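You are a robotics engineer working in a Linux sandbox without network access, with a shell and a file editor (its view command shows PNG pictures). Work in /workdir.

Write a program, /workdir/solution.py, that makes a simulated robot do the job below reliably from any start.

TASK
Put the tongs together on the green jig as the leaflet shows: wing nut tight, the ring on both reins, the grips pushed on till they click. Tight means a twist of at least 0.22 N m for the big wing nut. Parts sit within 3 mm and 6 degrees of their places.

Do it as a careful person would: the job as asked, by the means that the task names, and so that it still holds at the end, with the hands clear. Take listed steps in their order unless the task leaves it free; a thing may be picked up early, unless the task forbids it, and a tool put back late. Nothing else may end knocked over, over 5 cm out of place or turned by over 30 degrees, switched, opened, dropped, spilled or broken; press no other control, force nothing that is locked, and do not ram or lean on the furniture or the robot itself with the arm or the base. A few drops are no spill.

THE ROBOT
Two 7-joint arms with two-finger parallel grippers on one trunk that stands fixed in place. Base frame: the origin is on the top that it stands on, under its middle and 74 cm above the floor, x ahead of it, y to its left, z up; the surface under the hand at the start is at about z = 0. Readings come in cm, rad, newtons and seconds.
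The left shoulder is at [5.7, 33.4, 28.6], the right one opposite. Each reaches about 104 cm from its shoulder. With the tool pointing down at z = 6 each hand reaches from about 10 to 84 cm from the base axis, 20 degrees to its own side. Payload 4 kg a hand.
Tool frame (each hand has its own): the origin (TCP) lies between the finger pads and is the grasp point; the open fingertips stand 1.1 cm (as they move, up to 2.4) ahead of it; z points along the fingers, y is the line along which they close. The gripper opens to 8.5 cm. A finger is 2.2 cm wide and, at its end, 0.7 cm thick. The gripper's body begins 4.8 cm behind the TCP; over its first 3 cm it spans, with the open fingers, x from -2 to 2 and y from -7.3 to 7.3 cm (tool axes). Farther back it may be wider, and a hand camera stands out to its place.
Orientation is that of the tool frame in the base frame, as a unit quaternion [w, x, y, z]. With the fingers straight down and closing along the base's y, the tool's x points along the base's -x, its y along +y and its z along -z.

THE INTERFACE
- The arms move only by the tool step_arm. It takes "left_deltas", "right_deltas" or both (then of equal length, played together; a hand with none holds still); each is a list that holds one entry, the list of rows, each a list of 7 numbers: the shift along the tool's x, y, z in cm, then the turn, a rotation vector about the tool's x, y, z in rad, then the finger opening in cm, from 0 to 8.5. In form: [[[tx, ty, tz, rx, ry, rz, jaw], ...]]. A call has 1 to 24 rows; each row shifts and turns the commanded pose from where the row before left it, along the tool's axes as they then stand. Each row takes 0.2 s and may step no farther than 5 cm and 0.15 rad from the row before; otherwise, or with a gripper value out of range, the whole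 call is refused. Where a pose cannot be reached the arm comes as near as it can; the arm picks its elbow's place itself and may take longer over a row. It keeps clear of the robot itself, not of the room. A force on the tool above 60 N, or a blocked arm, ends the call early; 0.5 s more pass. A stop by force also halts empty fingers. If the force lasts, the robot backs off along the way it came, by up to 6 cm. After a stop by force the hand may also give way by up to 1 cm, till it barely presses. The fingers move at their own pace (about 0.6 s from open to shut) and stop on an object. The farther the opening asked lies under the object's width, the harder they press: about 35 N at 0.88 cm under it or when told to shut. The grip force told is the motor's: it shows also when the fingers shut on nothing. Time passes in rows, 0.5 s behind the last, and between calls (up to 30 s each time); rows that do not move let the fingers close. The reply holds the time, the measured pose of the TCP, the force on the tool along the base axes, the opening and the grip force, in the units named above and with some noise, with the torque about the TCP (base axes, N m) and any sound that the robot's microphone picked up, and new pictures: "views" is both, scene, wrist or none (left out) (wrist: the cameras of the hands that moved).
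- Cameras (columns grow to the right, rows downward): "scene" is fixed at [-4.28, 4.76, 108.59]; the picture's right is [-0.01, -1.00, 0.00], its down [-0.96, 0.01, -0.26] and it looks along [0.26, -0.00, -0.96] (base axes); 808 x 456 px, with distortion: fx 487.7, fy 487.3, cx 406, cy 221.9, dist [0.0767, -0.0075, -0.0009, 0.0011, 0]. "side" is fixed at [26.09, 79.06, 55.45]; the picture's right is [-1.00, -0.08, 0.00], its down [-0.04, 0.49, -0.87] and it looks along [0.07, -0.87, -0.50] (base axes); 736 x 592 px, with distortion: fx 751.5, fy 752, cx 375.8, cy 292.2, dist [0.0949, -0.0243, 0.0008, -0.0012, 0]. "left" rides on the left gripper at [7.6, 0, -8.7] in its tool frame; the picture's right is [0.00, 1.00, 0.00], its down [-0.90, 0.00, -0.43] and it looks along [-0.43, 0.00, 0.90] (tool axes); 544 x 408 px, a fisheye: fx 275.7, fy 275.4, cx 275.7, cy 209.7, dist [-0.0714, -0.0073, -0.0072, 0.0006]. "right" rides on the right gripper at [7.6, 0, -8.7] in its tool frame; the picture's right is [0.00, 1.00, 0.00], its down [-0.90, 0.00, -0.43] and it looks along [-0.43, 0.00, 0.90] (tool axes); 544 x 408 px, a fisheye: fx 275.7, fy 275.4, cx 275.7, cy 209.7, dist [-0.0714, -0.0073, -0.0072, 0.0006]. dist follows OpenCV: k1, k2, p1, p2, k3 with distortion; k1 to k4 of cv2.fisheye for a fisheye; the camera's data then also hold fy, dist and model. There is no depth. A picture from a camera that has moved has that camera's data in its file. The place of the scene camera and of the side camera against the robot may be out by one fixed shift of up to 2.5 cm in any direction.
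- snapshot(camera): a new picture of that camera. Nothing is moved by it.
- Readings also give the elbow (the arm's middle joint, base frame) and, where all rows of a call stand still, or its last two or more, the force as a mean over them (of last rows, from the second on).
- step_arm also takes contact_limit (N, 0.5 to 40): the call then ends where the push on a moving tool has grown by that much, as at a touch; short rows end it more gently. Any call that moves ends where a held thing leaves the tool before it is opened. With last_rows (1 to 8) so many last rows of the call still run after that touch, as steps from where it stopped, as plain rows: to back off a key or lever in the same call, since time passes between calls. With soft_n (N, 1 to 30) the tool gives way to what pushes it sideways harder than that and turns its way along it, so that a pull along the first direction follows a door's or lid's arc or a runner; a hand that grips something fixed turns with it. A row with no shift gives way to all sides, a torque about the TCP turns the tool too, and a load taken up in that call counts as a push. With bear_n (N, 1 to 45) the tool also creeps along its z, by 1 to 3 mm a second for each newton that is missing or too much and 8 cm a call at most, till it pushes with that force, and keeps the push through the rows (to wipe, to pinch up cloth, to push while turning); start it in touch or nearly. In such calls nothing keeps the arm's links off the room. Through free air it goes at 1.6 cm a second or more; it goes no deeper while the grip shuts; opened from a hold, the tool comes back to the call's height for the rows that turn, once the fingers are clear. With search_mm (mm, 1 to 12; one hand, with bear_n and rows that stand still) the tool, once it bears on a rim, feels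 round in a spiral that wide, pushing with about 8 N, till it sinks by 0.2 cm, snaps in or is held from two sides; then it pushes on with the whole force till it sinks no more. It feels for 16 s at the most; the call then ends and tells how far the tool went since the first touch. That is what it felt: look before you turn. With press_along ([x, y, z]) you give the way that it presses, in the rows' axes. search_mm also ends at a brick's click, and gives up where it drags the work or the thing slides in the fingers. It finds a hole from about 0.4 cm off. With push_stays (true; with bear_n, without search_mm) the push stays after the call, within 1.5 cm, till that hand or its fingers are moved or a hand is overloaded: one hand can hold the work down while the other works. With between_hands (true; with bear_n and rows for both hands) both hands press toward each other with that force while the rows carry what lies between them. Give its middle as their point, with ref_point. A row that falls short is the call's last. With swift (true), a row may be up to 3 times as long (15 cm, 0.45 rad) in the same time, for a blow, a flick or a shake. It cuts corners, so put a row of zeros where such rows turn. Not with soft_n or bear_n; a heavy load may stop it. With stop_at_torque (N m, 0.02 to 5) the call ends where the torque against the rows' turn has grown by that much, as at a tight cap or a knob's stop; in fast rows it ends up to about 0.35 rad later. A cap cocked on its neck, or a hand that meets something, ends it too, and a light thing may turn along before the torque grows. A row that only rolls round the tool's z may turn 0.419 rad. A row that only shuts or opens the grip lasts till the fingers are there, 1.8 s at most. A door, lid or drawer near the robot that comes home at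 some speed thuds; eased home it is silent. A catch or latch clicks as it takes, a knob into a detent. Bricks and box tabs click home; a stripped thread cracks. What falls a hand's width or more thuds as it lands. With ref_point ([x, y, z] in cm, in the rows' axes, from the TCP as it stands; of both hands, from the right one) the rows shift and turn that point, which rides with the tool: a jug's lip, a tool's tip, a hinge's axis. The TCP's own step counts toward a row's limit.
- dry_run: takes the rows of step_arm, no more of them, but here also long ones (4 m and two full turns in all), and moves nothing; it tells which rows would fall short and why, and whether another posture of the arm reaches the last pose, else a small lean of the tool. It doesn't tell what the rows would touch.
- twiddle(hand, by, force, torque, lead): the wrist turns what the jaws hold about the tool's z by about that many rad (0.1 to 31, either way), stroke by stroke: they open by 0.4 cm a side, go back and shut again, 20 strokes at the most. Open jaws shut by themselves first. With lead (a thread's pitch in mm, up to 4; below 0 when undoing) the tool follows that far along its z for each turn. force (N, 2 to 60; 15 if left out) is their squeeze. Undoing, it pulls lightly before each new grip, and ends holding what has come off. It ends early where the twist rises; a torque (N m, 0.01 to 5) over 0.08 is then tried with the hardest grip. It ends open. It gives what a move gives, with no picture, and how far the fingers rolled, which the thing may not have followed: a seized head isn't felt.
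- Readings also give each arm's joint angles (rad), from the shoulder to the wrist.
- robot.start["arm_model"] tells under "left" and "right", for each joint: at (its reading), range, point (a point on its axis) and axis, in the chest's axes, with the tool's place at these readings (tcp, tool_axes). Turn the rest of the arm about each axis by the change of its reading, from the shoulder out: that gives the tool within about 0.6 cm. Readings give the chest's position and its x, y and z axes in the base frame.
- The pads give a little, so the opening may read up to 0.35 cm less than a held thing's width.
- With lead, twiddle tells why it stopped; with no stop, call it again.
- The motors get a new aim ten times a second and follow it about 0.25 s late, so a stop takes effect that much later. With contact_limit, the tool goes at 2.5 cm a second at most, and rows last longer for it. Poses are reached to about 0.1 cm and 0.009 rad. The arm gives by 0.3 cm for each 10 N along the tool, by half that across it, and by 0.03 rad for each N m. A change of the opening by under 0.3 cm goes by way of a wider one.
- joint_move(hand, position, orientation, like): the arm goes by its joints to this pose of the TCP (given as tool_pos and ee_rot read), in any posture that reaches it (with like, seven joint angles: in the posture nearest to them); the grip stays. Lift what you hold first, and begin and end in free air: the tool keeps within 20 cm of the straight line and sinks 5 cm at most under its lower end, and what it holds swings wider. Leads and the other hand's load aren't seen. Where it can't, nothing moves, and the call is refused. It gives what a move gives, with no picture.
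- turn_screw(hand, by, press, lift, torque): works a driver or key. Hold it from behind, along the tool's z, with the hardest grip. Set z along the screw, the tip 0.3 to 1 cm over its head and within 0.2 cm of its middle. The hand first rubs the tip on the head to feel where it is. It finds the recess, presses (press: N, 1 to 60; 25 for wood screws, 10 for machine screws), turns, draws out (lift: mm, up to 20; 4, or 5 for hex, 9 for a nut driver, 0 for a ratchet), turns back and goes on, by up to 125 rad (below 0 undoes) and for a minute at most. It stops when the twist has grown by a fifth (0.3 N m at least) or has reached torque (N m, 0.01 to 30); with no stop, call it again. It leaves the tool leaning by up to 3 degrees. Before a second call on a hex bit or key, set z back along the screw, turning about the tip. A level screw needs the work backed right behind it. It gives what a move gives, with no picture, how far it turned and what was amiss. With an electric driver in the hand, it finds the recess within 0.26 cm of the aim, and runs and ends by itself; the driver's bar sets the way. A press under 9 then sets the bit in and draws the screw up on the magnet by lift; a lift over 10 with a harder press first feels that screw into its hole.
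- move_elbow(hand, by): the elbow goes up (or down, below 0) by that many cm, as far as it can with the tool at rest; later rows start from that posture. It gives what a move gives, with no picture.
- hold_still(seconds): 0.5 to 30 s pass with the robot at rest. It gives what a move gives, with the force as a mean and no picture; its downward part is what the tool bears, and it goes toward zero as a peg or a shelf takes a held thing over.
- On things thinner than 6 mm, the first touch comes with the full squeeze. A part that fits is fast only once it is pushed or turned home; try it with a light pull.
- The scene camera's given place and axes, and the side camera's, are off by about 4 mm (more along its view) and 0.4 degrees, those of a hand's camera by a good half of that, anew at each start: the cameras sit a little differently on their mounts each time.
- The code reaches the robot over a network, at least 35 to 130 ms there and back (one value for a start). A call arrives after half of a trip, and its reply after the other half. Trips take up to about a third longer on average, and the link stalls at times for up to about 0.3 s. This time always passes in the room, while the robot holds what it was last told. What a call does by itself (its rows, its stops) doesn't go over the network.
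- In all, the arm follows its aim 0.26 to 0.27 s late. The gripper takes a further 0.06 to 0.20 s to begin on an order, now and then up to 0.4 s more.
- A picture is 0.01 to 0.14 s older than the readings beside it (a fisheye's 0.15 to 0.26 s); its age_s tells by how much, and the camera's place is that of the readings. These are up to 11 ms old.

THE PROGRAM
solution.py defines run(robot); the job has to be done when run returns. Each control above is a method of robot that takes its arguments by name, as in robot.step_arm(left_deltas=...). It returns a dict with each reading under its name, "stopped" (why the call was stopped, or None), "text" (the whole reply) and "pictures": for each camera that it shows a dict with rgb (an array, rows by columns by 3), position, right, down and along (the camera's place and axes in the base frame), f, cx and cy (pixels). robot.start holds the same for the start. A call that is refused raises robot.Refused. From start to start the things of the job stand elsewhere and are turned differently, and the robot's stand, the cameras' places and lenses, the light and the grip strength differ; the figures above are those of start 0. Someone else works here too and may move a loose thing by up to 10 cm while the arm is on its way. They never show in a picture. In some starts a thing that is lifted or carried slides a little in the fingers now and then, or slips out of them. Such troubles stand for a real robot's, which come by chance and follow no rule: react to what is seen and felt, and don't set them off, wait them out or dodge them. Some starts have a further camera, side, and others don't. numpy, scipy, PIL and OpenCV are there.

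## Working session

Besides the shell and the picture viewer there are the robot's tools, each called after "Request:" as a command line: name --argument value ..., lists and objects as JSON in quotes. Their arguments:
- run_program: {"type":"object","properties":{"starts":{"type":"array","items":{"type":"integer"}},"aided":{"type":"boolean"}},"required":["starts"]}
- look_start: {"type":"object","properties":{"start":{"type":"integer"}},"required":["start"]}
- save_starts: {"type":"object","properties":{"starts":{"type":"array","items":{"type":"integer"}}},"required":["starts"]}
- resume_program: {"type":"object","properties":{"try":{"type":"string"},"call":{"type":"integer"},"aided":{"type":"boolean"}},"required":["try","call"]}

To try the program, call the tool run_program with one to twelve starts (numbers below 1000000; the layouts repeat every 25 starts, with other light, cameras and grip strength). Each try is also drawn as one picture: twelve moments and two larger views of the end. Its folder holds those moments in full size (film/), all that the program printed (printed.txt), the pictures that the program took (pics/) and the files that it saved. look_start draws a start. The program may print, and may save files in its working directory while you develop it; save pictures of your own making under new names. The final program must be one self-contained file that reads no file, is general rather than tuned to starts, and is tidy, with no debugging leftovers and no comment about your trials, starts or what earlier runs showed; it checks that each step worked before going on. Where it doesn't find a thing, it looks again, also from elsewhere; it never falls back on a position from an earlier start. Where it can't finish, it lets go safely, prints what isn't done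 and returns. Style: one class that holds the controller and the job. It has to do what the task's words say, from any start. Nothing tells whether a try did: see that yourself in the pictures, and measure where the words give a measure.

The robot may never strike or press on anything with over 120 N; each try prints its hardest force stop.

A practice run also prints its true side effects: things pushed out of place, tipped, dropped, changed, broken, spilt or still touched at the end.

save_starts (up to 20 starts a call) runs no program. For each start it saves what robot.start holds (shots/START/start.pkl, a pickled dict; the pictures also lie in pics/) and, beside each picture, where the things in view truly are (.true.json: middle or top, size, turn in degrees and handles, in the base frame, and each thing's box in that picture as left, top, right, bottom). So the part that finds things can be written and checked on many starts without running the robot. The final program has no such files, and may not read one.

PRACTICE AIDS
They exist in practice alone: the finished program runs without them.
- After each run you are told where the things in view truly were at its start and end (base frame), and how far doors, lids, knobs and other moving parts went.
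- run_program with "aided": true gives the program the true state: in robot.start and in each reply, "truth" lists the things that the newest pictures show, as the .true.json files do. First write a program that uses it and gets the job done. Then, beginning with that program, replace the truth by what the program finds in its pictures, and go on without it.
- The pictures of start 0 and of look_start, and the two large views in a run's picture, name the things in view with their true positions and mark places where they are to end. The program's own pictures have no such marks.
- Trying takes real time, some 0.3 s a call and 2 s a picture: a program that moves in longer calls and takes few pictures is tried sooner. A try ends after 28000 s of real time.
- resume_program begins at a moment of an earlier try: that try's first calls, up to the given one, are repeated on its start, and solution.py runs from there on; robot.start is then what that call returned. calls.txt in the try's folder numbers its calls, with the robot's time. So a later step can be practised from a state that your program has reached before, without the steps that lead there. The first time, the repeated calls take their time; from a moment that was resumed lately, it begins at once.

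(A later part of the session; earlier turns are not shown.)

```bash
cd /workdir; cat src/a_head.py src/a_tables.py src/b_arm.py
```

```text
"""Put the tongs together on the green jig.

Lengths are in cm, angles in rad, forces in N. Poses are 4 x 4 matrices. The jig's frame has its origin
on the table under the bolt's pocket and its x axis along the reins.
"""
from functools import lru_cache
from itertools import chain, islice, product
from operator import attrgetter
from types import SimpleNamespace as Record

import cv2
import numpy as np
from numpy.linalg import inv, norm
from scipy.ndimage import distance_transform_edt
from scipy.optimize import least_squares
from scipy.spatial import ConvexHull
from scipy.spatial.transform import Rotation

PI = np.pi
DEGREE = PI / 180
UP = np.array([0.0, 0.0, 1.0])
FLIP = np.diag([-1.0, 1.0, -1.0, 1.0])

# Mean and spread of log(red / green), log(green / blue) and log(brightness), relative to the table.
COLOURS = {
    "table": ((0.0, 0.0, -0.1), (0.035, 0.06, 0.3)),
    "green": ((-0.58, -0.1, -0.45), (0.12, 0.08, 0.42)),
    "brown": ((0.13, 0.05, -0.5), (0.045, 0.08, 0.3)),
    "orange": ((0.29, 0.26, -0.35), (0.08, 0.13, 0.35)),
    "brass": ((0.08, 0.58, -0.3), (0.07, 0.24, 0.45)),
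    "steel": ((-0.13, -0.27, -0.1), (0.05, 0.09, 0.4)),
    "black": ((-0.11, -0.26, -0.95), (0.07, 0.11, 0.33)),
    "paper": ((-0.14, -0.23, 0.4), (0.03, 0.05, 0.22)),
}


# ---------------------------------------------------------------------------------------------- geometry

def pose(position=(0, 0, 0), turn=(0, 0, 0)):
    """A pose from a position and a rotation vector."""
    matrix = np.eye(4)
    matrix[:3, :3] = cv2.Rodrigues(np.array(turn, float))[0]
    matrix[:3, 3] = position
    return matrix


def level(position, yaw=0.0):
    return pose(position, yaw * UP)


def raised(frame, height):
    return pose(height * UP) @ frame


def moved(frame, points):
    return points @ frame[:3, :3].T + frame[:3, 3]


def turn_of(frame):
    return Rotation.from_matrix(frame[:3, :3]).as_rotvec()


def apart(first, second):
    """The distance and the angle between two poses."""
    return norm(first[:3, 3] - second[:3, 3]), norm(turn_of(inv(first) @ second))


def box(x0, x1, y0, y1, z0, z1):
    return np.array(list(product((x0, x1), (y0, y1), (z0, z1))), float)


def lathe(profile, at=(0, 0), sides=20):
    """Corners of an upright turned body; the profile lists heights and radii (across the flats)."""
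    angles = (np.arange(sides) + 0.5) * 2 * PI / sides
    unit = np.c_[np.cos(angles), np.sin(angles)] / np.cos(PI / sides)
    return np.array([[*(at + radius * way), height] for height, radius in profile for way in unit])


def rod(*sections, sides=8):
    """Corners of a bar that runs along x through sections (x, y, z, radius)."""
    return np.vstack([lathe([(x, radius)], (y, z), sides)[:, [2, 0, 1]] for x, y, z, radius in sections])


def extruded(section, half, axis):
    return np.vstack([np.insert(np.array(section, float), axis, side, axis=1) for side in (-half, half)])


def shape(pieces, spacing=0.3, yaws=(0, 2 * PI), cell=0.25):
    """A thing made of convex pieces (corners, colour), with points along its edges.

    A piece of colour "any" is traced by its edges alone; one without a colour only takes up room.
    The thing is looked for on a grid of this cell size, within this range of yaws.
    """
    solids, edges, colours = [], [], []
    for corners, colour in pieces:
        hull = ConvexHull(corners)
        low, high = corners.min(0), corners.max(0)
        planes = np.vstack([hull.equations, np.c_[np.eye(3), -high], np.c_[-np.eye(3), low]])
        solids.append(Record(planes=np.unique(planes.round(5), axis=0), colour=colour,
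                             centre=(low + high) / 2, radius=norm(high - low) / 2))
        for face, corner in product(range(len(hull.simplices)), range(3)):
            other = hull.neighbors[face, corner]
            normals = hull.equations[[face, other], :3]
            if other > face and normals[0] @ normals[1] < 0.9995:
                a, b = corners[np.delete(hull.simplices[face], corner)]
                count = int(norm(b - a) / spacing) + 1
                edges += [[a + (b - a) * (k + 0.5) / count, (b - a) / count, *normals] for k in range(count)]
                colours += [colour or ""] * count
    edges = np.array(edges)
    return Record(solids=solids, points=edges[:, 0], steps=edges[:, 1], normals=edges[:, 2:],
                  colours=np.array(colours), radius=norm(edges[:, 0], axis=1).max(),
                  low=edges[:, 0].min(0), high=edges[:, 0].max(0), yaws=yaws, cell=cell)


def fingertip(opening):
    """How far the fingertips stand ahead of the TCP."""
    return 1.1 + 0.92 * (np.sqrt(5.715 ** 2 - (opening / 2 - 0.49) ** 2) - 4.3)


@lru_cache(None)
def hand_shape(opening):
    gap, end = opening / 2, fingertip(opening)
    pad = [(gap, end), (gap + 0.7, end), (gap + 1.0, end - 0.8), (gap + 1.0, end - 3.8), (gap, end - 3.8)]
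    swing = 0.6 - np.arcsin((gap - 0.49) / 5.715)
    y, z = 3.06 + 3.17 * np.cos(swing), -8.35 + 3.17 * np.sin(swing)
    links = [(gap + 0.1, end - 4.1), (gap + 0.8, end - 3.7), (gap + 2.8, end - 4.4), (gap + 3.1, end - 5.2),
             (y + 0.7, z + 0.3), (y + 0.5, z - 0.6), (3.0, -9.2), (0.6, -8.0)]
    pieces = [extruded(section, half, 0) * (1, side, 1)
              for section, half in ((pad, 1.1), (links, 1.95)) for side in (-1, 1)]
    pieces += [box(-2, 2, -3.6, 3.6, -9, -4.9), lathe([(-6.2, 2.0), (-8.0, 3.8), (-11.0, 4.5), (-31.0, 4.6)], sides=8),
               box(4, 9.8, -1.7, 1.7, -12.5, -7.4), box(-7, -3, -2, 2, -14, -8.5), box(3, 8.4, -4.7, 4.7, -16, -12.5)]
    return shape([(corners, None) for corners in pieces], spacing=0.5)


def tong_half(side):
    rein = [(1.3, -0.55, -0.55, 0.45), (2.7, -1.1, -0.38, 0.56), (4.9, -1.73, 0, 0.55), (8.3, -2.32, 0, 0.5),
            (19.75, -2.32, 0, 0.44)]
    pieces = [(lathe([(-0.97, 1.65), (-0.13, 1.65)]), "steel"), (lathe([(-0.97, 0.55), (-0.13, 0.55)]), "any"),
              (box(-7.45, -2.2, 0.21, 1.0, -0.97, 0.97), "steel"), (box(-2.4, -1, 0.21, 1.0, -0.97, -0.13), None),
              (rod((19.7, -2.32, 0, 0.33), (23.3, -2.32, 0, 0.31), (23.8, -2.32, 0, 0.15)), "steel")]
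    pieces += [(rod(a, b), "steel") for a, b in zip(rein, rein[1:])]
    return shape([(corners * (1, side, side), colour) for corners, colour in pieces], cell=0.35)


def washer(radius, colour):
    return shape([(lathe([(0, radius), (0.23, radius)]), colour), (lathe([(0, 0.54), (0.23, 0.54)]), "any")],
                 yaws=(0, 0))


WING = extruded([(0.7, 0.25), (1.1, 0.2), (1.75, 0.75), (2.3, 1.5), (2.25, 1.9), (1.9, 2.15), (1.55, 2.0),
                 (0.7, 0.85)], 0.17, 1)
RING = extruded([(y * a, z * b) for y, z in ((3.25, 0.45), (3.1, 0.8), (2.75, 0.95))
                 for a, b in product((-1, 1), repeat=2)], 0.7, 0)
GRIP = shape([(rod((-3.05, 0, 0, 0.88), (-2.4, 0, 0, 1.1), (3.75, 0, 0, 1.1), (4.25, 0, 0, 0.8)), "orange"),
              (rod((-4.25, 0, 0, 0.9), (-3.05, 0, 0, 0.9), sides=16), "brass")])
SHAPES = {
    "leaflet": shape([(extruded([(-9.65, 0), (-9.3, 0), (9.65, 26.1), (9.65, 26.5)], 21, 0), "paper"),
                      (extruded([(-9.0, 0), (9.65, 0), (9.65, 25.7)], 21, 0), None)],
                     spacing=1.0, yaws=(-0.75 * PI, -0.25 * PI), cell=0.6),
    "jig": shape([(box(-4.95, 15.97, -4.95, 4.95, 0, 0.65), "green"), (box(-2, 2, -2, 2, 0.65, 3.36), "green"),
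                  (box(-2, 2, -2, 2, 3.36, 3.85), "steel"), (box(-0.97, 0.97, -0.97, 0.97, 3.8, 3.86), "any"),
                  (box(12.55, 14.5, -3.66, 3.66, 0.65, 4.48), "green")]
                 + [(box(12.55, 14.5, y - 0.4, y + 0.4, 4.4, 5.6), None) for y in (-3.2, -1.4, 1.4, 3.2)]
                 + [(lathe([(0.65, 0.58), (1.15, 0.58)], at, 6), "any") for at in product((-3.7, 10), (-3.82, 3.82))],
                 spacing=0.4, cell=0.5),
    "rest": shape([(box(-12.5, 12.5, -6, 6, 0, 0.6), None)]
                  + [(box(x - 0.8, x + 0.8, -6, 6, 0.6, top), None) for x, top in ((-11.4, 1.6), (4.1, 2.1), (11.4, 2.1))],
                  spacing=0.5),
    "peg board": shape([(box(-5.5, 5.5, -2.5, 2.5, 0, 0.8), "brown")]
                       + [(lathe([(0.8, 0.7), (2.2, 0.7)], (x, 0), 8), None) for x in (-3, 3)], yaws=(0, PI)),
    "bolt": shape([(box(-0.85, 0.85, -0.85, 0.85, 0, 0.68), "black"),
                   (lathe([(0.68, 0.49), (4.15, 0.49), (4.3, 0.38)], sides=16), "steel")], spacing=0.2, yaws=(0, PI / 2)),
    "lower half": tong_half(1),
    "upper half": tong_half(-1),
    "brass washer": washer(1.3, "brass"),
    "steel washer": washer(1.17, "steel"),
    "wing nut": shape([(lathe([(0, 0.9), (1.0, 0.86)]), "steel"), (lathe([(0.9, 0.5), (1.01, 0.5)]), "any"),
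                       (WING, "steel"), (WING * (-1, 1, 1), "steel")], spacing=0.2, yaws=(0, PI)),
    "ring": shape([(RING, "black"), (box(-0.7, 0.7, -2.92, 2.92, -0.62, 0.62), "any")], yaws=(0, PI)),
    "first grip": GRIP,
    "second grip": GRIP,
}
TRUNK = shape([(corners, None) for corners in (
    lathe([(0, 4.7), (6.3, 4.7), (9, 3)], sides=12), box(-10, 7.2, -2.4, 2.4, 8.7, 10.4),
    np.vstack([box(-1, 3, -2, 2, 9, 10), box(-22, -18, -2, 2, 69, 70)]))], spacing=0.8)


def gap_between(first, first_pose, second, second_pose, enough):
    """The distance between two things, up to `enough`; below zero where they overlap."""
    gap = enough
    for a, b, relative in ((first, second, inv(second_pose) @ first_pose),
                           (second, first, inv(first_pose) @ second_pose)):
        points = moved(relative, a.points)
        points = points[((points > b.low - gap) & (points < b.high + gap)).all(1)]
        for solid in b.solids if len(points) else ():
            near = points[((points - solid.centre) ** 2).sum(1) < (solid.radius + gap) ** 2]
            if len(near):
                gap = min(gap, (near @ solid.planes[:, :3].T + solid.planes[:, 3]).max(1).min())
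    return gap


def clearance(thing, frame, others):
    """The least distance from a thing to others (shape, pose, margin), less their margins."""
    return min(gap_between(thing, frame, other, place, margin + 3) - margin for other, place, margin in others)


def lowest(thing, frame):
    return (thing.points @ frame[2, :3]).min() + frame[2, 3]


def on_table(thing, frame):
    return raised(frame, -lowest(thing, frame))


def laid_down(thing, frame, lying):
    """The nearest pose in which a thing lies on the table as it does in the pose `lying`."""
    middle, top = pose(moved(frame, (thing.low + thing.high) / 2)), frame[:3, :3] @ lying[2, :3]
    axis = np.cross(top, UP) + 1e-9 * frame[:3, 0]
    return on_table(thing, middle @ pose(turn=axis / norm(axis) * np.arccos(np.clip(top[2], -1, 1))) @ inv(middle) @ frame)


def way_up(out, height, step):
    """Shifts, a step apart, on the way that goes sideways by the shift `out` and then up."""
    count = int(norm(out[:3, 3]) / step + 0.9)
    return ([pose(out[:3, 3] * (k + 1) / count) for k in range(count)]
            + [raised(out, rise) for rise in np.arange(step, height + 0.01, step)])


def overhang(tool):
    """A cost for a hand that reaches out over the side of the worktop, where there may be a wall."""
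    sideways = moved(tool, hand_shape(8.5).points)[:, 1]
    return max(WORKTOP[0, 1] - sideways.min(), sideways.max() - WORKTOP[1, 1], 0) / 2


def hidden(points, eye, things):
    """Which points are hidden from the eye by things (shape, pose, margin)."""
    result = np.zeros(len(points), bool)
    for thing, frame, margin in things:
        local, lens = moved(inv(frame), points), moved(inv(frame), eye)
        ways = lens - local
        lengths = (ways ** 2).sum(1)
        for solid in thing.solids:
            normals, offsets = solid.planes[:, :3], solid.planes[:, 3] - margin
            if (normals @ lens + offsets).max() < 0:
                continue
            offset = local - solid.centre
            along = np.clip(-(offset * ways).sum(1) / lengths, 0, 1)
            near = ((offset + along[:, None] * ways) ** 2).sum(1) < (solid.radius + 2 * abs(margin)) ** 2
            near = np.flatnonzero(near & ~result)
            slope = ways[near] @ normals.T + 1e-9
            cross = -(local[near] @ normals.T + offsets) / slope
            result[near] = (np.where(slope < 0, cross, 0).max(1, initial=0)
                            < np.where(slope > 0, cross, 1).min(1, initial=1))
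    return result


def plan_view(thing, frame, count=110):
    """Points (position, colour, weight) that a thing covers from above, and points just beside it."""
    cell, size = thing.cell / 2, int(thing.radius / thing.cell) * 2 + 14
    grid = np.stack(np.meshgrid(*[np.arange(-size, size + 1) * cell] * 2), -1)
    top, bottom = np.full(grid.shape[:2], -99.0), np.full(grid.shape[:2], 99.0)
    colours = np.full(grid.shape[:2], "", "U8")
    for solid in (solid for solid in thing.solids if solid.colour):
        normals = solid.planes[:, :3] @ frame[:3, :3].T + 1e-7 * UP
        heights = -(grid @ normals[:, :2].T + solid.planes[:, 3]) / normals[:, 2]
        high, low = heights[..., normals[:, 2] > 0].min(-1), heights[..., normals[:, 2] < 0].max(-1)
        over = (low < high) & (high > top - 1e-3)
        top[over], colours[over] = high[over], solid.colour
        bottom = np.where(low < high, np.minimum(bottom, low), bottom)
    away, nearest = distance_transform_edt(top == -99, return_indices=True)
    samples, random = [], np.random.default_rng(0)
    areas = {colour: np.sum(colours == colour) for colour in COLOURS if colour in colours}
    for colour, area in areas.items():
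        share = np.sqrt(area) / np.sqrt(list(areas.values())).sum()
        beside = (away >= 4) & (away <= 7) & (colours[tuple(nearest)] == colour)
        for region, heights, sign in ((colours == colour, top, 1), (beside, ((top + bottom) / 2)[tuple(nearest)], -1)):
            region &= heights < 10
            spots = random.permutation(np.c_[grid[region], heights[region]])[:int(count * share) + 1]
            samples += [(spot, colour, sign * share / len(spots)) for spot in spots]
    return samples


# ---------------------------------------------------------------------------------------------- pictures

def project(view, points, camera=None):
    """Pixel positions of points; those out of the lens's field land far outside the picture."""
    local = moved(inv(view.camera if camera is None else camera), points)
    x, y, z = local[..., 0], local[..., 1], local[..., 2]
    off_axis = np.hypot(x, y) + 1e-9
    angle = np.arctan2(off_axis, z)
    if view.fisheye:
        scale = angle * np.polyval([*view.lens[::-1], 1], angle ** 2) / off_axis
        x, y = x * scale, y * scale
    else:
        k1, k2, p1, p2, k3 = view.lens
        x, y = x / np.maximum(z, 0.1), y / np.maximum(z, 0.1)
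        square = x * x + y * y
        scale = np.polyval([k3, k2, k1, 1], square)
        x, y = (x * scale + 2 * p1 * x * y + p2 * (square + 2 * x * x),
                y * scale + p1 * (square + 2 * y * y) + 2 * p2 * x * y)
    return np.where(angle[..., None] < 1.1, np.stack([x, y], -1) * view.focal + view.centre, -999.0)
< truncated lines 302-394 >
...el` for its hole,
    may seem to end up to `short` of its seat, and may be let go `drop` above it.
    """
    return Record(seat=np.array(seat, float), entry=np.array(entry, float), holds=ways, rests=rests, holder=holder,
                  topples=[pose(turn=np.multiply(turn, DEGREE)) for turn in topples], yaws=yaws, force=force,
                  feel=feel, short=short, drop=drop)


def rein_holds(side):
    return (holds((4.3, 1.56 * side, 0), [90 + 16 * side], 1.16, 0.9)
            + holds((6.6, 2.03 * side, 0), [90 + 10 * side], 1.1, 0.9, 0.8)
            + holds((9.5, 2.32 * side, 0), [90], 1.0, 0.35, 2.5)
            + holds((0, 0, 0.55 * side), [60, 90, 120], 3.3, 0.4, 2.0, mounts=False)
            + holds((-3.4, -0.6 * side, 0), [90], 0.8, 0.8, 3.0, mounts=False)
            + holds((12.5, 2.32 * side, 0), [90], 0.95, 0.6, 3.5, mounts=False))


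AROUND = range(0, 180, 30)
NUT_HOLDS = (holds((0, 0, 0.6), [90], 1.75, 0.45) + holds((0, 0, 1.6), [0], 4.6, 0.8, 1.0, mounts=False)
             + [hold for end in (-1.8, 1.8) for hold in holds((end, 0, 1.6), [90], 0.34, 0.6, 1.5, mounts=False)])
RING_HOLDS = (holds((0, 0, 0), [90], 6.6, 0.65) + holds((0, 0, 0), [90], 6.6, 0.15, 1.5)
              + [hold for end in (0, -2, 2) for hold in holds((0, end, 0.6), [0], 1.4, 0.7, abs(end) / 2, False)])
GRIP_HOLDS = [hold for along in (0, -1.2, 1.6) for depth in (0.75, 0.25)
              for hold in holds((along, 0, 0), [90], 2.2, depth, 0.5 * abs(along) + 2 * (0.75 - depth))]
WASHER = dict(rests=2.2, holder="peg board", topples=[(0, 0, 0)], yaws=12, force=3, feel=True, drop=1.2)
HALF = dict(rests=2.58, topples=[(0, 0, 0), (180, 0, 0)], feel=True)
PARTS = {
    "bolt": part((0, 0, 3.38), (0, 0, 1.8), holds((0, 0, 2.4), AROUND, 0.96, 1.0),
                 topples=[(0, 96, 0)], yaws=4, feel=True, short=0.24),
    "lower half": part((0, 0, 5.08), (0, 0, 4.8), rein_holds(-1), **HALF),
    "brass washer": part((0, 0, 4.95), (0, 0, 3.9), holds((0, 0, 0.12), AROUND, 2.6, 0.02, sink=0.4), **WASHER),
    "upper half": part((0, 0, 5.08), (0, 0, 3.8), rein_holds(1), **HALF),
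    "steel washer": part((0, 0, 6.05), (0, 0, 2.8), holds((0, 0, 0.12), AROUND, 2.34, 0.02, sink=0.4), **WASHER),
    "wing nut": part((0, 0, 7.2), (0, 0, 1.7), NUT_HOLDS, topples=[(92, 0, 0), (119, 0, 0)], yaws=12, force=3),
    "ring": part((17.1, 0, 5.05), (8.6, 0, 0), RING_HOLDS, rests=0.97, topples=[(0, 90, 0)], yaws=2, force=8),
    "first grip": part((24.08, 2.32, 5.08), (5, 0, 0), GRIP_HOLDS, rests=1.1, force=14),
    "second grip": part((24.08, -2.32, 5.08), (5, 0, 0), GRIP_HOLDS, rests=1.1, force=14),
}
ON_REST = {"lower half": pose((-6.4, -2.2, 2.58)), "upper half": pose((-6.4, 2.2, 2.58))}
NUT_DOWN = 6.3
NUT_TORQUE = 0.45
NUT_STROKES = 9
NUDGES = [(0, 0), (0, 0), (0.15, 0), (-0.15, 0), (0, 0.15), (0, -0.15), (0.2, 0.2), (-0.2, -0.2)]

WORKTOP = np.array([(2.0, -70.0), (76.0, 57.0)])
CAMERA_PLACE = np.array([7.6, 0, -8.65])
SAFE_HEIGHT = 10.0
TILTS = np.array([0, -15, 15, -30, 30, -45, 45, -60, 60]) * DEGREE

# How well a thing's edges and colours must match a picture.
PLAUSIBLE, LIKELY, CERTAIN = 0.44, 0.56, 0.69
UNSEEN = Record(pose=np.eye(4), quality=0.0, seen=0.0)
quality = attrgetter("quality")

# Expected spreads of a pose: shifts along, and turns about, the axes x, y and z.
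FIXED = (0, 0, 0, 0, 0, 0)
ON_TABLE = (1.0, 1.0, 0, 0, 0, 0.3)
ANYHOW = (1.0, 1.0, 0.3, 0.1, 0.1, 0.3)
IN_SEAT = (0.3, 0.3, 0.1, 0.03, 0.03, 0.05)
SLID = (0, 0.02, 0.3, 0, 0, 0)
SWUNG = (0, 0.02, 0.3, 0.005, 0.08, 0.02)
HAND_MOUNT = (0.3, 0.3, 0.3, 0.006, 0.006, 0.006)
SCENE_MOUNT = (1.5, 1.5, 1.5, 0.004, 0.004, 0.004)


class TongsJob:
    """The controller of both arms and the steps of the job. A setback is raised as a RuntimeError."""

    def __init__(self, robot):
        self.robot, self.reading = robot, robot.start
        self.arms = {side: self.read_arm(side) for side in ("right", "left")}
        self.places, self.mountings, self.table_colours = {}, {}, {}
        self.mounted, self.strayed, self.mirages, self.tried, self.strokes = set(), set(), [], [], 0

    # ------------------------------------------------------------------------------------------ the arms

    def read_arm(self, side):
        model, chest = self.reading["arm_model"][side], pose(self.reading["chest position"])
        chest[:3, :3] = np.transpose(self.reading["chest axes"])
        home = pose(model["tcp"])
        home[:3, :3] = Rotation.from_matrix(np.transpose(model["tool_axes"])).as_matrix()
        axes, points = np.array(model["axis"]) @ chest[:3, :3].T, moved(chest, np.array(model["point"]))
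        shoulder, sign = np.array([*points[0, :2], points[1, 2]]), 1 if side == "left" else -1
        arm = Record(side=side, sign=sign, zero=np.array(model["at"]), home=chest @ home, points=points,
                     axes=axes / norm(axes, axis=1)[:, None], limits=np.array(model["range"]), shoulder=shoulder,
                     base=shape([(lathe([(0, 5), (35, 6.5)], shoulder[:2], 8), None)], spacing=1.0),
                     wrist=np.array([0, 0, moved(inv(chest @ home), points[5])[2]]),
                     parking=level((35, 43 * sign, 30), PI) @ FLIP, postures={},
                     jaw=round(min(self.reading[side + "_gripper_width"], 8.5), 1), load=None, way_out=None)
        arm.aim = self.tool(arm)
        return arm

    def sense(self, arm, name):
        return np.array(self.reading[f"{arm.side}_{name}"], float)

    def tool(self, arm):
        """The measured pose of the TCP."""
        frame = pose(self.sense(arm, "tool_pos"))
        frame[:3, :3] = Rotation.from_quat(np.roll(self.sense(arm, "ee_rot"), -1)).as_matrix()
        return frame

    def hand(self, arm):
        return hand_shape(round(float(np.clip(self.sense(arm, "gripper_width"), 0, 8.5)), 1))

    def held(self, arm):
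        return self.tool(arm) @ inv(arm.load.grasp)

    @staticmethod
    def linkage(arm, joints):
        """The tool's pose and the points and axes of the joints at these joint angles."""
        frame, points, axes = np.eye(4), [], []
        for point, axis, angle in zip(arm.points, arm.axes, joints - arm.zero):
            points.append(moved(frame, point))
            axes.append(frame[:3, :3] @ axis)
            step = pose(turn=axis * angle)
            step[:3, 3] = point - step[:3, :3] @ point
            frame = frame @ step
        return frame @ arm.home, np.array(points), np.array(axes)

    def solve(self, arm, frame, swing):
        """Joint angles for a tool pose, with the elbow swung outward by this angle; None if there are none."""
        way = moved(frame, arm.wrist) - arm.shoulder
        across = np.cross(UP, way)
        across = moved(pose(turn=-swing * arm.sign * way / norm(way)), across / norm(across))
        joints = np.array([-arm.sign * np.arctan2(way[1], way[0]), 0.7, 0, 1.7, 0, 0.8, 0])
        tool, _, axes = self.linkage(arm, joints)
        joints[6] = turn_of(inv(tool) @ frame)[2] * np.sign(axes[6] @ tool[:3, 2])
        for _ in range(30):
            tool, points, axes = self.linkage(arm, joints)
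            error = np.r_[(frame - tool)[:3, 3] / 30, turn_of(frame @ inv(tool)), (arm.shoulder - points[3]) @ across / 30]
            if np.abs(error).max() < 1e-3:
                return (joints + PI) % (2 * PI) - PI
            slopes = np.vstack([np.cross(axes, tool[:3, 3] - points).T / 30, axes.T,
                                np.cross(axes, points[3] - points) @ across / 30 * (np.arange(7) < 3)])
            change = slopes.T @ np.linalg.solve(slopes @ slopes.T + 1e-3 * np.eye(7), error)
            joints = joints + change * min(1, 0.5 / np.abs(change).max())
        return None

    def posture(self, arm, frame):
        """The handiest joint angles for a tool pose and their cost, which is infinite out of reach."""
        key = (frame.round(2) + 0.0).tobytes()
        if key not in arm.postures:
            best, reach = Record(joints=None, cost=np.inf), norm(moved(frame, arm.wrist) - arm.shoulder)
            for swing in (0.25, 0, 0.5, -0.25, 0.75) if 25 < reach < 71.5 else ():
                joints = self.solve(arm, frame, swing) if abs(swing - 0.25) < best.cost else None
                if joints is not None:
                    slack = np.minimum(joints - arm.limits[:, 0], arm.limits[:, 1] - joints)
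                    cost = abs(swing - 0.25) + 6 * np.maximum((0.5, 0.2, 0.4, 0.2, 0.4, 0.3, 0.5) - slack, 0).sum()
                    if (slack > (0.1, 0.1, 0.1, 0.04, 0.1, 0.1, 0.2)).all() and cost < best.cost:
                        best = Record(joints=joints, cost=cost)
            arm.postures[key] = Record(joints=best.joints, cost=best.cost + max(reach - 62, 0) / 5)
        return arm.postures[key]

    # ------------------------------------------------------------------------------------------ moving

    def order(self, arm, control, yielding=False, **arguments):
        """Make a call that moves an arm. Only a `yielding` one may be stopped or end off its aim."""
        self.reading = getattr(self.robot, control)(**arguments)
        stopped, astray = self.reading["stopped"], apart(self.tool(arm), arm.aim)[0] > 0.7
        if stopped or astray or "bear_n" in arguments:
            arm.aim = self.tool(arm)
        if arm.load and ("left the tool" in (stopped or "") or self.sense(arm, "grip_force") < 5
                         or self.sense(arm, "gripper_width") < max(arm.load.width - 0.6, arm.load.width / 2)):
            name = arm.load.name
            self.let_go(arm)
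            self.places[name] = raised(self.places[name], min(4.5 - lowest(SHAPES[name], self.places[name]), 0))
            raise RuntimeError(f"the {name} has left the fingers")
        if (stopped or astray) and not yielding:
            raise RuntimeError(f"the {arm.side} hand did not get where it was sent ({stopped})")
        return bool(stopped)

    def step(self, arm, shifts, **options):
        """Play rows of shifts and turns; they are rounded as the robot rounds them, without adding up errors."""
        grain = np.repeat((0.01, 0.0001), 3)
        shifts = np.diff(np.round(np.cumsum(shifts, axis=0) / grain), axis=0, prepend=0) * grain
        rows = [[*shift, float(arm.jaw)] for shift in shifts.tolist()]
        return self.order(arm, "step_arm", bool(set(options) - {"views"}), **{arm.side + "_deltas": [rows]}, **options)

    def move(self, arm, frame, pace=2.0, **options):
        """Take the tool straight to a pose, `pace` cm a row; tells whether a touch ended the way early."""
        shift, turn = (inv(arm.aim) @ frame)[:3, 3], turn_of(inv(arm.aim) @ frame)
        count = int(max(norm(shift) / pace, norm(turn) / 0.12)) + 1
        if count > 24:
            halfway = arm.aim @ pose(shift / 2, turn / 2)
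            return self.move(arm, halfway, pace, **options) or self.move(arm, frame, pace, **options)
        arm.aim = frame
        return self.step(arm, [np.r_[moved(pose(turn=-turn * row / count), shift), turn] / count
                               for row in range(count)], **options)

    def roll(self, arm, angle, **options):
        """Turn the tool about its own axis; tells whether it was stopped."""
        count = int(abs(angle) / 0.33) + 1
        arm.aim = arm.aim @ pose(turn=angle * UP)
        return self.step(arm, [(0, 0, 0, 0, 0, angle / count)] * count, **options)

    def set_jaw(self, arm, opening):
        arm.jaw = opening
        self.step(arm, np.zeros((2, 6)))

    def overhead(self, frame, load=None):
        """A tool pose raised till the hand and its load are above the work."""
        bottom = lowest(hand_shape(0.0), frame)
        if load:
            bottom = min(bottom, lowest(SHAPES[load.name], frame @ inv(load.grasp)))
        return raised(frame, max(SAFE_HEIGHT - bottom, 0))

    def rise(self, arm):
        """Go up into free air, first backing out if the hand has slid in under something."""
        if arm.way_out is not None:
            way_out, arm.way_out = arm.way_out, None
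            self.move(arm, raised(arm.aim, 0.2), contact_limit=10)
            self.move(arm, raised(way_out, 0.2), pace=0.4, contact_limit=10)
        top = self.overhead(arm.aim, arm.load)
        if apart(top, arm.aim)[0] > 0.6:
            self.move(arm, top, pace=1.5)

    def obstacles(self, places, but=(), arm=None):
        """What a hand has to keep away from, as (shape, pose, margin)."""
        things = [(SHAPES[name], frame, 1.0 * (name == "leaflet")) for name, frame in places.items() if name not in but]
        things += [(TRUNK, np.eye(4), 0.7)] + [(other.base, np.eye(4), 1.5) for other in self.arms.values()]
        return things + [(hand_shape(8.5), other.parking, 4.0) for other in self.arms.values() if arm and other is not arm]

    def way_is_free(self, arm, stations):
        """Whether the hand and its load stay clear while the joints go through these angles."""
        things = self.obstacles(self.places, arm=arm)

        def room(joints):
            tool = self.linkage(arm, joints)[0]
            movers = [(self.hand(arm), tool)]
            movers += [(SHAPES[arm.load.name], tool @ inv(arm.load.grasp))] if arm.load else []
            return min(min(lowest(*mover) - SAFE_HEIGHT + 3, clearance(*mover, things)) for mover in movers)

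        needed = min(0.6, room(stations[0]) - 0.1, room(stations[-1]) - 0.1)
        return all(room(joints) > needed for start, end in zip(stations, stations[1:])
                   for joints in np.linspace(start, end, int(np.abs(end - start).max() / 0.1) + 3)[1:-1])

    def travel(self, arm, frame):
        """Go up, and by the joints to a pose in free air. The other arm makes room first."""
        for other in self.arms.values():
            if other is not arm and frame is not arm.parking:
                self.park(other)
        self.rise(arm)
        if arm.aim is frame:
            return
        start, hub = arm.aim, level((36, 20 * arm.sign, 30), PI) @ FLIP
        for route in ([], [raised(frame, 6)], [raised(start, 6), raised(frame, 6)], [hub], [raised(start, 12), hub],
                      [raised(start, 12), hub, raised(frame, 12)]):
            stations = [self.posture(arm, station).joints for station in [*route, frame]]
            if all(joints is not None for joints in stations) and self.way_is_free(
                    arm, [self.sense(arm, "joint angles"), *stations]):
                for arm.aim, joints in zip([*route, frame], stations):
                    self.order(arm, "joint_move", hand=arm.side, position=arm.aim[:3, 3].tolist(),
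                               orientation=np.roll(Rotation.from_matrix(arm.aim[:3, :3]).as_quat(), 1).tolist(),
                               like=joints.tolist())
                return
        raise RuntimeError(f"the {arm.side} hand has no free way")

    def park(self, arm):
        if apart(arm.aim, arm.parking)[0] > 1:
            self.travel(arm, arm.parking)
```

```bash
cd /workdir; sed -n 295,367p src/a_head.py; sed -n 1,30p src/a_tables.py
```

```text
        k1, k2, p1, p2, k3 = view.lens
        x, y = x / np.maximum(z, 0.1), y / np.maximum(z, 0.1)
        square = x * x + y * y
        scale = np.polyval([k3, k2, k1, 1], square)
        x, y = (x * scale + 2 * p1 * x * y + p2 * (square + 2 * x * x),
                y * scale + p1 * (square + 2 * y * y) + 2 * p2 * x * y)
    return np.where(angle[..., None] < 1.1, np.stack([x, y], -1) * view.focal + view.centre, -999.0)


def in_picture(view, pixels):
    inside = ((pixels > 4) & (pixels < np.array(view.rgb.shape[1::-1]) - 5)).all(-1)
    return inside & (norm(pixels - view.centre, axis=-1) < (255 if view.fisheye else np.inf))


def lookup(image, pixels):
    return cv2.remap(image, pixels.astype(np.float32), None, cv2.INTER_LINEAR)


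def colour_shares(rgb, table):
    """For each colour, how likely each pixel is to show it, given the colour of the table."""
    logs = np.log(cv2.GaussianBlur(rgb, (0, 0), 0.6) + 4) - np.log(table + 4)
    tones = np.dstack([logs[..., 0] - logs[..., 1], logs[..., 1] - logs[..., 2], logs.mean(2)])
    odds = {colour: ((1 + (((tones - mean) / spread) ** 2).sum(2) / 8) ** -5.5 / np.prod(spread)).astype(np.float32)
            for colour, (mean, spread) in COLOURS.items()}
    odds["table"] *= 3
    total = sum(odds.values())
    shares = {colour: value / total for colour, value in odds.items()}
    shares["steel"], shares["paper"] = (shares["steel"] + shares["paper"] + 0.5 * shares["black"],
                                        shares["paper"] + 0.5 * shares["steel"])
    return shares


def trace(view, thing, frame, others, reach):
    """Match the visible edges of a thing with edges in the picture, up to `reach` pixels away."""
    eye = view.camera[:3, 3]
    facing = np.einsum("ijk,ik->ij", thing.normals, moved(inv(frame), eye) - thing.points) > 0
    sharp = (thing.normals[:, 0] * thing.normals[:, 1]).sum(1) < 0.5
    outline = facing[:, 0] != facing[:, 1]
    index = np.flatnonzero((outline | (facing.all(1) & sharp)) & (thing.colours != ""))
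    points = moved(frame, thing.points[index])
    seen = in_picture(view, project(view, points)) & ~hidden(points, eye, [(thing, frame, -0.04), *others])
    expected, index = len(index), index[seen]
    if len(index) < 8:
        return None
    local = thing.points[index]
    pixels, ahead, out = (project(view, moved(frame, local + step))
                          for step in (0, thing.steps[index], 0.05 * thing.normals[index].sum(1)))
    length = norm(ahead - pixels, axis=1) + 1e-9
    across = (ahead - pixels)[:, ::-1] * (1, -1) / length[:, None]
    across *= np.where(((out - pixels) * across).sum(1) < 0, -1, 1)[:, None]
    offsets = np.arange(-reach - 2, reach + 2.1, 0.5)
    lines = pixels[:, None] + offsets[:, None] * across[:, None]
    tones, share = lookup(view.tones, lines), np.zeros(lines.shape[:2])
    for colour in set(thing.colours[index]) & set(COLOURS):
        chosen = thing.colours[index] == colour
        share[chosen] = lookup(view.shares[colour], lines[chosen])
    slope = 0.4 * norm(tones[:, 4:] - tones[:, :-4], axis=2) / (tones[..., 0].mean(1, keepdims=True) + 20)
    before, strength, after = slope[:, 1:-3], slope[:, 2:-2], slope[:, 3:-1]
    contrast = (share[:, :-8] + share[:, 1:-7] - share[:, 7:-1] - share[:, 8:]) / 2
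    peaks = strength * (strength >= np.maximum(before, after))
    merit = np.sqrt(peaks) * (0.6 + np.maximum(contrast, -0.3)) * np.exp(-0.5 * (offsets[4:-4] / reach) ** 2)
    best = np.arange(len(index)), merit.argmax(1)
    bend = np.maximum(2 * strength[best] - before[best] - after[best], 1e-6)
    shift = offsets[4:-4][best[1]] + np.clip(0.25 * (after[best] - before[best]) / bend, -0.25, 0.25)
    weight, tolerance = np.minimum(length / 3, 1), max(0.06 * view.focal[0] / norm(eye - frame[:3, 3]), 1)
    match = np.sqrt(np.clip((peaks[best] - 0.03) / 0.1, 0, 1)) * np.exp(-0.5 * (shift / tolerance) ** 2)
    rim = weight * outline[index] * np.isin(thing.colours[index], list(COLOURS))
    sides = -np.sign(offsets) * (np.abs(np.abs(offsets) - 2.5) < 0.6) / 3
    return Record(points=local, pixels=pixels + shift[:, None] * across, across=across, seen=len(index) / expected,
                  weight=np.sqrt(weight) * np.clip((peaks[best] - 0.04) / 0.16, 0, 1),
                  support=np.average(match, weights=weight), contrast=rim @ share @ sides / (rim.sum() + 1e-9))


def holds(point, angles, width, depth, cost=0.0, mounts=True, sink=0.0):
    """Ways to grip a part at a point, closing along these angles, the fingertips `depth` past the point.

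    A hold that `mounts` is good enough to put the part in its seat; the others only serve to move it.
    The fingers `sink` so much farther unless they touch what the part lies on.
    """
    return [Record(point=np.array(point), across=np.array([np.cos(angle), np.sin(angle), 0]), width=width, depth=depth,
                   opening=round(width + margin, 1), cost=cost + extra, mounts=mounts, sink=sink, rough=False)
            for angle in np.multiply(angles, DEGREE) for margin, extra in ((1.5, 0), (0.8, 0.7))]


def rough_holds(thing, frame):
    """Ways to close the fingers round a lying part from any side, where it may turn as they shut."""
    headings = [level((0, 0, 0), angle) for angle in np.arange(0, PI, 15 * DEGREE)]
    clouds = [moved(inv(heading) @ frame, thing.points) for heading in headings]
    narrowest = min(np.ptp(cloud[:, 0]) for cloud in clouds)
    return [Record(point=moved(inv(frame) @ heading, (cloud.min(0) + cloud.max(0)) / 2),
                   across=heading[:3, 0] @ frame[:3, :3], width=round(narrowest, 1), depth=np.ptp(cloud[:, 2]) / 2,
                   opening=round(np.ptp(cloud[:, 0]) + 0.8, 1), cost=3.0, mounts=False, sink=0.0, rough=True)
            for heading, cloud in zip(headings, clouds) if np.ptp(cloud[:, 0]) < 7.6]


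def part(seat, entry, ways, rests=0.0, holder=None, topples=(), yaws=1, force=4.0, feel=False, short=0.5, drop=0.0):
    """A part: its seat in the jig's frame, the way back from there to where it enters, and its holds.

    It lies ready at the height `rests`, on its `holder`; `topples` are the turns, in degrees, that it may lie in
    after a fall. It fits at so many `yaws`, is pushed till it meets `force`, may have to `feel` for its hole,
    may seem to end up to `short` of its seat, and may be let go `drop` above it.
    """
    return Record(seat=np.array(seat, float), entry=np.array(entry, float), holds=ways, rests=rests, holder=holder,
```

```bash
cd /workdir; cat src/c_see.py
```

```text
    # ------------------------------------------------------------------------------------------ seeing

    def robot_bodies(self, camera):
        """The parts of the robot, as things that hide the table from a camera."""
        margin = 0.5 if camera in (*self.arms, *self.mountings) else 2.0
        bodies = [(TRUNK, np.eye(4), margin)]
        for arm in self.arms.values():
            bodies += [(arm.base, np.eye(4), margin),
                       (self.hand(arm), self.tool(arm), 0.1 if camera == arm.side else margin)]
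            if camera != arm.side:
                points = self.linkage(arm, self.sense(arm, "joint angles"))[1]
                ball = lathe([(-5, 2.5), (-2.5, 5), (2.5, 5), (5, 2.5)], sides=6)
                limbs = [(np.vstack([ball + a, ball + b]), None)
                         for a, b in ((arm.shoulder, points[3]), (points[3], points[5]))]
                bodies.append((shape(limbs, spacing=50), np.eye(4), margin))
        return bodies

    def bodies(self, but=(), margin=0.0):
        return [(SHAPES[name], frame, margin) for name, frame in self.places.items() if name not in but]

    def look(self, arm):
        """The view of a hand's camera, placed by the readings of that hand."""
        self.step(arm, np.zeros((2, 6)), views="wrist")
        picture = self.reading["pictures"][arm.side]
        view = self.develop(arm.side, {**picture, "position": moved(self.tool(arm), CAMERA_PLACE)})
        view.tool = self.tool(arm)
        return view

    def overview(self):
        """The view of the scene camera, with both arms out of the way."""
        for arm in self.arms.values():
            self.park(arm)
        return self.develop("scene", self.robot.snapshot(camera="scene")["pictures"]["scene"])

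    def develop(self, camera, picture):
        """Turn a picture into a view: its geometry, what hides parts of it, and its colour classes."""
        given = pose(picture["position"])
        given[:3, :3] = Rotation.from_matrix(np.c_[picture["right"], picture["down"], picture["along"]]).as_matrix()
        rgb = picture["rgb"].astype(np.float32)
        view = Record(name=camera, rgb=rgb, given=given, camera=given @ self.mountings.get(camera, np.eye(4)),
                      focal=np.array([picture["f"], picture["fy"]]), centre=np.array([picture["cx"], picture["cy"]]),
                      lens=np.array(picture["dist"]), fisheye=picture["model"] == "fisheye",
                      robot=self.robot_bodies(camera),
                      tones=np.dstack([rgb.mean(2), 2.5 * (rgb[..., 0] - rgb[..., 1]), 2 * (rgb[..., 0] - rgb[..., 2])]))
        spots = np.mgrid[4:62:1.5, -55:55:1.5, 0:1].reshape(3, -1).T
        pixels = project(view, spots)
        spots, pixels = spots[in_picture(view, pixels)], pixels[in_picture(view, pixels)]
        bare = ~hidden(spots, view.camera[:3, 3], view.robot + self.bodies(margin=0.5))
        if bare.sum() > 40:
            nearness = norm(spots[bare] - view.camera[:3, 3], axis=1) ** -2.0
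            chosen = np.random.default_rng(0).choice(pixels[bare], 600, p=nearness / nearness.sum())
            self.table_colours[camera] = np.median(lookup(rgb, chosen[None])[0], axis=0)
        view.shares = colour_shares(rgb, self.table_colours.get(camera, np.median(rgb, axis=(0, 1))))
        return view

    def proposals(self, view, name, lying, centre, reach, count=3):
        """Likely poses of a thing that lies as in the pose `lying`, by its colours, within reach of a centre."""
        thing = SHAPES[name]
        cell, eye = thing.cell, view.camera[:3, 3]
        low = np.maximum(np.subtract(centre[:2], reach), WORKTOP[0])
        size = np.ceil((np.minimum(np.add(centre[:2], reach), WORKTOP[1]) - low) / cell).astype(int)
        if size.min() < 1:
            return []
        border = int(thing.radius / cell) + 8
        grid = np.moveaxis(np.indices(size + 2 * border), 0, -1) * cell + low - border * cell
        samples, layers = plan_view(thing, lying), {}
        sparse = np.insert(grid[::3, ::3], 2, max(lying[2, 3], name in self.strayed) + 0.4, axis=2)
        cover = view.robot + self.bodies((name,), 0.15 if view.fisheye else 0.4)
        free = in_picture(view, project(view, sparse))
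        free[free] = ~hidden(sparse[free], eye, cover)
        free = cv2.resize(free.astype(np.float32), None, fx=3, fy=3)[1:, 1:]
        free = cv2.copyMakeBorder(free, 0, 1, 0, 1, cv2.BORDER_REPLICATE)[:grid.shape[0], :grid.shape[1]]
        keys = [(round((spot[2] + lying[2, 3]) / cell / 2) * cell * 2, colour) for spot, colour, _ in samples]
        for height, colour in set(keys):
            pixels = project(view, np.insert(grid, 2, height, axis=2))
            known = in_picture(view, pixels) * free
            layers[height, colour] = lookup(view.shares[colour], pixels) * known + np.float32(0.2) * (1 - known)
        extent = max(norm(spot[:2]) for spot, _, _ in samples)
        first, last = thing.yaws if lying[2, 2] > 0.99 else (0, 2 * PI)
        yaws = np.linspace(first, last, int((last - first) * extent / cell / 3) + 1, endpoint=False)
        best, best_yaw = np.full(size, -1, np.float32), np.zeros(size)
        for yaw in yaws:
            score = np.zeros(size, np.float32)
            steps = np.round(moved(level((0, 0, 0), yaw), np.array([s[0] for s in samples])) / cell).astype(int) + border
            for (i, j, _), key, (_, _, weight) in zip(steps, keys, samples):
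                score += np.float32(weight) * layers[key][i:i + size[0], j:j + size[1]]
            best_yaw[score > best] = yaw
            best = np.maximum(best, score)
        found, cells = [], grid[border:-border, border:-border]
        for frame in self.mirages:
            best[norm(cells - frame[:2, 3], axis=2) < 1.5] = -1
        for _ in range(count):
            top = np.unravel_index(best.argmax(), best.shape)
            found.append((float(best[top]), level([*cells[top], 0], best_yaw[top]) @ lying))
            best[norm(cells - cells[top], axis=2) < 6.5 * cell] = -1
        return found

    def fit(self, views, name, frame, freedom=ON_TABLE, axes=None, mounting=None, slack=0.5):
        """Refine a thing's pose by its edges; `freedom` is the expected spread along and about `axes`.

        The edges may be `slack` cm off at first. With `mounting`, a spread of the same kind, the camera's
        seat on its mount is refined as well.
        """
        thing = SHAPES[name]
        axes = pose(frame[:3, 3]) if axes is None else axes
        spread = np.r_[freedom, np.zeros(6) if mounting is None else mounting]
        free, seat = spread > 0, inv(views[0].given) @ views[0].camera

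        def unpack(values):
            change = np.zeros(12)
            change[free] = values * spread[free]
            return axes @ pose(change[:3], change[3:6]) @ inv(axes) @ frame, seat @ pose(change[6:9], change[9:])

        def misfit(values, traces):
            placed, seated = unpack(values)
            errors = np.concatenate([
                t.weight * ((project(view, moved(placed, t.points), view.camera if mounting is None
                                     else view.given @ seated) - t.pixels) * t.across).sum(1) for view, t in traces])
            return np.r_[np.sign(errors) * scale * np.sqrt(np.log1p((errors / scale) ** 2)), 0.7 * values]

        values, others = np.zeros(free.sum()), self.bodies((name,), -0.05)
        widest = max(slack * view.focal[0] / apart(view.camera, frame)[0] for view in views)
        reaches = [reach for reach in (19, 13, 9) if reach < 1.2 * widest] + [6, 4, 2.5, 2]
        for step, reach in enumerate([*reaches, 2.5]):
            placed, seated = unpack(values)
            if mounting is not None:
                self.mountings[views[0].name] = seated
                for view in views:
                    view.camera = view.given @ seated
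            traces = [(view, trace(view, thing, placed, view.robot + others, reach)) for view in views]
            traces, scale = [pair for pair in traces if pair[1]], reach / 4
            if not traces:
                return Record(pose=frame, quality=0.0, support=0.0, contrast=0.0, seen=0.0)
            if step < len(reaches) and free.any():
                values = least_squares(misfit, values, args=(traces,), max_nfev=8).x
        support, contrast, seen = np.mean([(t.support, t.contrast, t.seen) for _, t in traces], axis=0)
        return Record(pose=placed, quality=0.7 * support + 0.3 * contrast, support=support, contrast=contrast, seen=seen)

    def sighting(self, view, name, frame, slack=0.5):
        """A fit whose quality is marked down where the thing would be mostly hidden, or inside another."""
        thing, strayed, way = SHAPES[name], name in self.strayed, (view.camera - frame)[:3, 3]
        others = self.bodies((name, "rest") if name in ON_REST and not strayed else (name,)) + [(TRUNK, np.eye(4), 0)]
        if strayed and not self.has_entered(name, frame):
            nearer = (pose(way * height / way[2]) @ frame for height in np.arange(0, 7, 0.2))
            frame = next((lifted for lifted in nearer if clearance(thing, lifted, others) > -0.15), frame)
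        found = self.fit([view], name, frame, ANYHOW if strayed else ON_TABLE, slack=slack)
        found.quality *= np.sqrt(min(found.seen / 0.55, 1)) * (strayed or clearance(thing, found.pose, others) > -0.25)
        return found

    def spot(self, view, name, centre=(0, 0), reach=np.inf):
        """The best sighting of a thing in a view, within reach of a centre."""
        attitudes = [pose((0, 0, PARTS[name].rests if name in PARTS else 0))]
        if name in self.strayed:
            attitudes += [on_table(SHAPES[name], lying) for lying in PARTS[name].topples]
        proposals = [proposal for lying in attitudes for proposal in self.proposals(view, name, lying, centre, reach)]
        sightings = [self.sighting(view, name, frame)
                     for score, frame in proposals if score > max(score for score, _ in proposals) - 0.2]
        return max(sightings, key=quality, default=UNSEEN)

    def note(self, name, frame):
        """Keep a thing's place; a tong half that lies on the rest also tells where the rest is."""
        self.places[name] = frame
        if name in ON_REST and name not in self.strayed:
            self.places["rest"] = frame @ inv(ON_REST[name])

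    def lookouts(self):
        """Views of the table from the hands, at their parking places and then from elsewhere."""
        for x, y in ((35, 43), (38, 18), (22, 14)):
            for arm in self.arms.values():
                self.travel(arm, level((x, y * arm.sign, 30), PI) @ FLIP)
                yield self.look(arm)

    def find(self, name, views):
        """Look for a thing in these views, and from elsewhere if it is in none of them."""
        best, where = UNSEEN, ()
        if name in PARTS and PARTS[name].holder and name not in self.strayed:
            self.find(PARTS[name].holder, views)
            where = self.places[PARTS[name].holder][:3, 3], SHAPES[PARTS[name].holder].radius
        for count, view in enumerate(chain(views, self.lookouts()), 1):
            best = max(best, self.spot(view, name, *where), key=quality)
            if best.quality > CERTAIN or (best.quality > LIKELY and count >= len(views)):
                break
        if best.quality < PLAUSIBLE:
            self.strayed |= {name} & set(PARTS)
            raise RuntimeError(f"the {name} is nowhere to be seen")
        self.note(name, best.pose)

    def track(self, view, name, thorough):
        """Bring a thing's place up to date from a close view; tells whether it was seen."""
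        best = self.sighting(view, name, self.places[name], slack=1.0)
        for reach, enough in ((2, 1.0 if thorough else LIKELY), (13, CERTAIN if thorough else PLAUSIBLE)):
            if best.quality < enough and (thorough or best.seen > 0.5):
                best = max(best, self.spot(view, name, self.places[name][:3, 3], reach), key=quality)
        if best.quality > LIKELY - 0.06 * thorough:
            self.note(name, best.pose)
            return True
        return False

    def look_at(self, name, views):
        """Take a close view of a part, from another side than these views."""
        point = moved(self.places[name], PARTS[name].holds[0].point)
        things, options = self.obstacles(self.places), []
        for arm, yaw, tilt in product(self.arms.values(), np.arange(8) * PI / 4, TILTS[[0, 3, 4]]):
            tool = self.overhead(level(point, yaw) @ FLIP @ pose(turn=(0, tilt, 0)) @ pose((0, 0, -10)))
            cost = self.posture(arm, tool).cost + 3 * abs(tilt) + norm(point - arm.shoulder) / 15
            if cost < np.inf and clearance(hand_shape(8.5), tool, things) > 1.5:
                blind = hidden(point[None] + UP / 2, moved(tool, CAMERA_PLACE), self.bodies((name,)))[0]
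                alike = sum(apart(view.tool, tool)[1] < 1.2 for view in views)
                options.append((cost + 5 * blind + 8 * alike + overhang(tool), arm, tool))
        if not options:
            raise RuntimeError(f"no hand gets near the {name}")
        _, arm, tool = min(options, key=lambda option: option[0])
        self.travel(arm, tool)
        arm.jaw = 8.5
        return self.look(arm)

    def triangulate(self, name, views):
        """Find from two views how a part lies, flat on the table or otherwise; tells whether they agree."""
        thing, free = SHAPES[name], self.fit(views, name, self.places[name], ANYHOW, slack=0.8)
        flat = max((self.fit(views, name, laid_down(thing, free.pose, lying), slack=0.4)
                    for lying in (np.eye(4), *PARTS[name].topples)), key=quality)
        leans = clearance(thing, free.pose, self.bodies((name,)) + [(TRUNK, np.eye(4), 0)]) < 0.2
        if max(flat.quality, free.quality) > LIKELY - 0.05:
            self.places[name] = flat.pose if flat.quality > free.quality - (0.04 if leans else 0.15) else free.pose
            return True
        return False

    def inspect(self, name):
        """Take a close look at a part and at what is near it, wherever it may have got to."""
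        self.mirages = []
        for _ in range(4):
            views = []
            for _ in range(3):
                before = self.places[name]
                views.append(self.look_at(name, views))
                if (self.track(views[-1], name, thorough=True) and apart(before, self.places[name])[0] < 4
                        and (name not in self.strayed or (len(views) > 1 and self.triangulate(name, views[-2:])))):
                    self.mirages = []
                    for other, frame in list(self.places.items()):
                        if other not in (name, "jig", "rest", *self.strayed) and gap_between(
                                SHAPES[name], self.places[name], SHAPES[other], frame, 9) < 9:
                            self.track(views[-1], other, thorough=False)
                    return
            self.mirages.append(self.places[name])
            self.find(name, [self.overview()])
        self.strayed.add(name)
        raise RuntimeError(f"the {name} cannot be made out")

    def is_seated(self, name, views):
        """Whether a part is seen in its place, in these views or else from other sides."""
        before = self.places[name]
        seat = self.places[name] = min(self.seats(name), key=lambda seat: apart(seat, before)[1])
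        for count in range(4):
            if count == len(views):
                views.append(self.look_at(name, views))
            found = self.fit([views[count]], name, seat, IN_SEAT)
            distance, angle = apart(found.pose, seat)
            along = norm((found.pose - seat)[:2, 3]) if name == "ring" else 0
            if found.quality > PLAUSIBLE and distance < 0.45 and along < 0.15 and angle < 6 * DEGREE:
                return True
        self.places[name] = before
        return False

    def calibrate(self, arm):
        """Find how a hand's camera sits on its mount, and where exactly the jig is, from views all round it."""
        views = []
        for along, height, yaw in ((8, 20, -PI / 2), (-1, 12, -PI / 2), (-2, 12, 0), (12, 13, PI / 2), (13, 12, PI)):
            tool = self.places["jig"] @ level((along, 0, height), yaw) @ FLIP
            if self.posture(arm, tool).cost < np.inf:
                self.travel(arm, tool)
                views.append(self.look(arm))
        rough = self.spot(views[0], "jig", self.places["jig"][:3, 3], 6).pose
        found = self.fit(views, "jig", rough, mounting=HAND_MOUNT, slack=1.0)
        if found.quality < LIKELY:
            raise RuntimeError(f"the {arm.side} camera does not show the jig")
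        self.places["jig"] = found.pose
```

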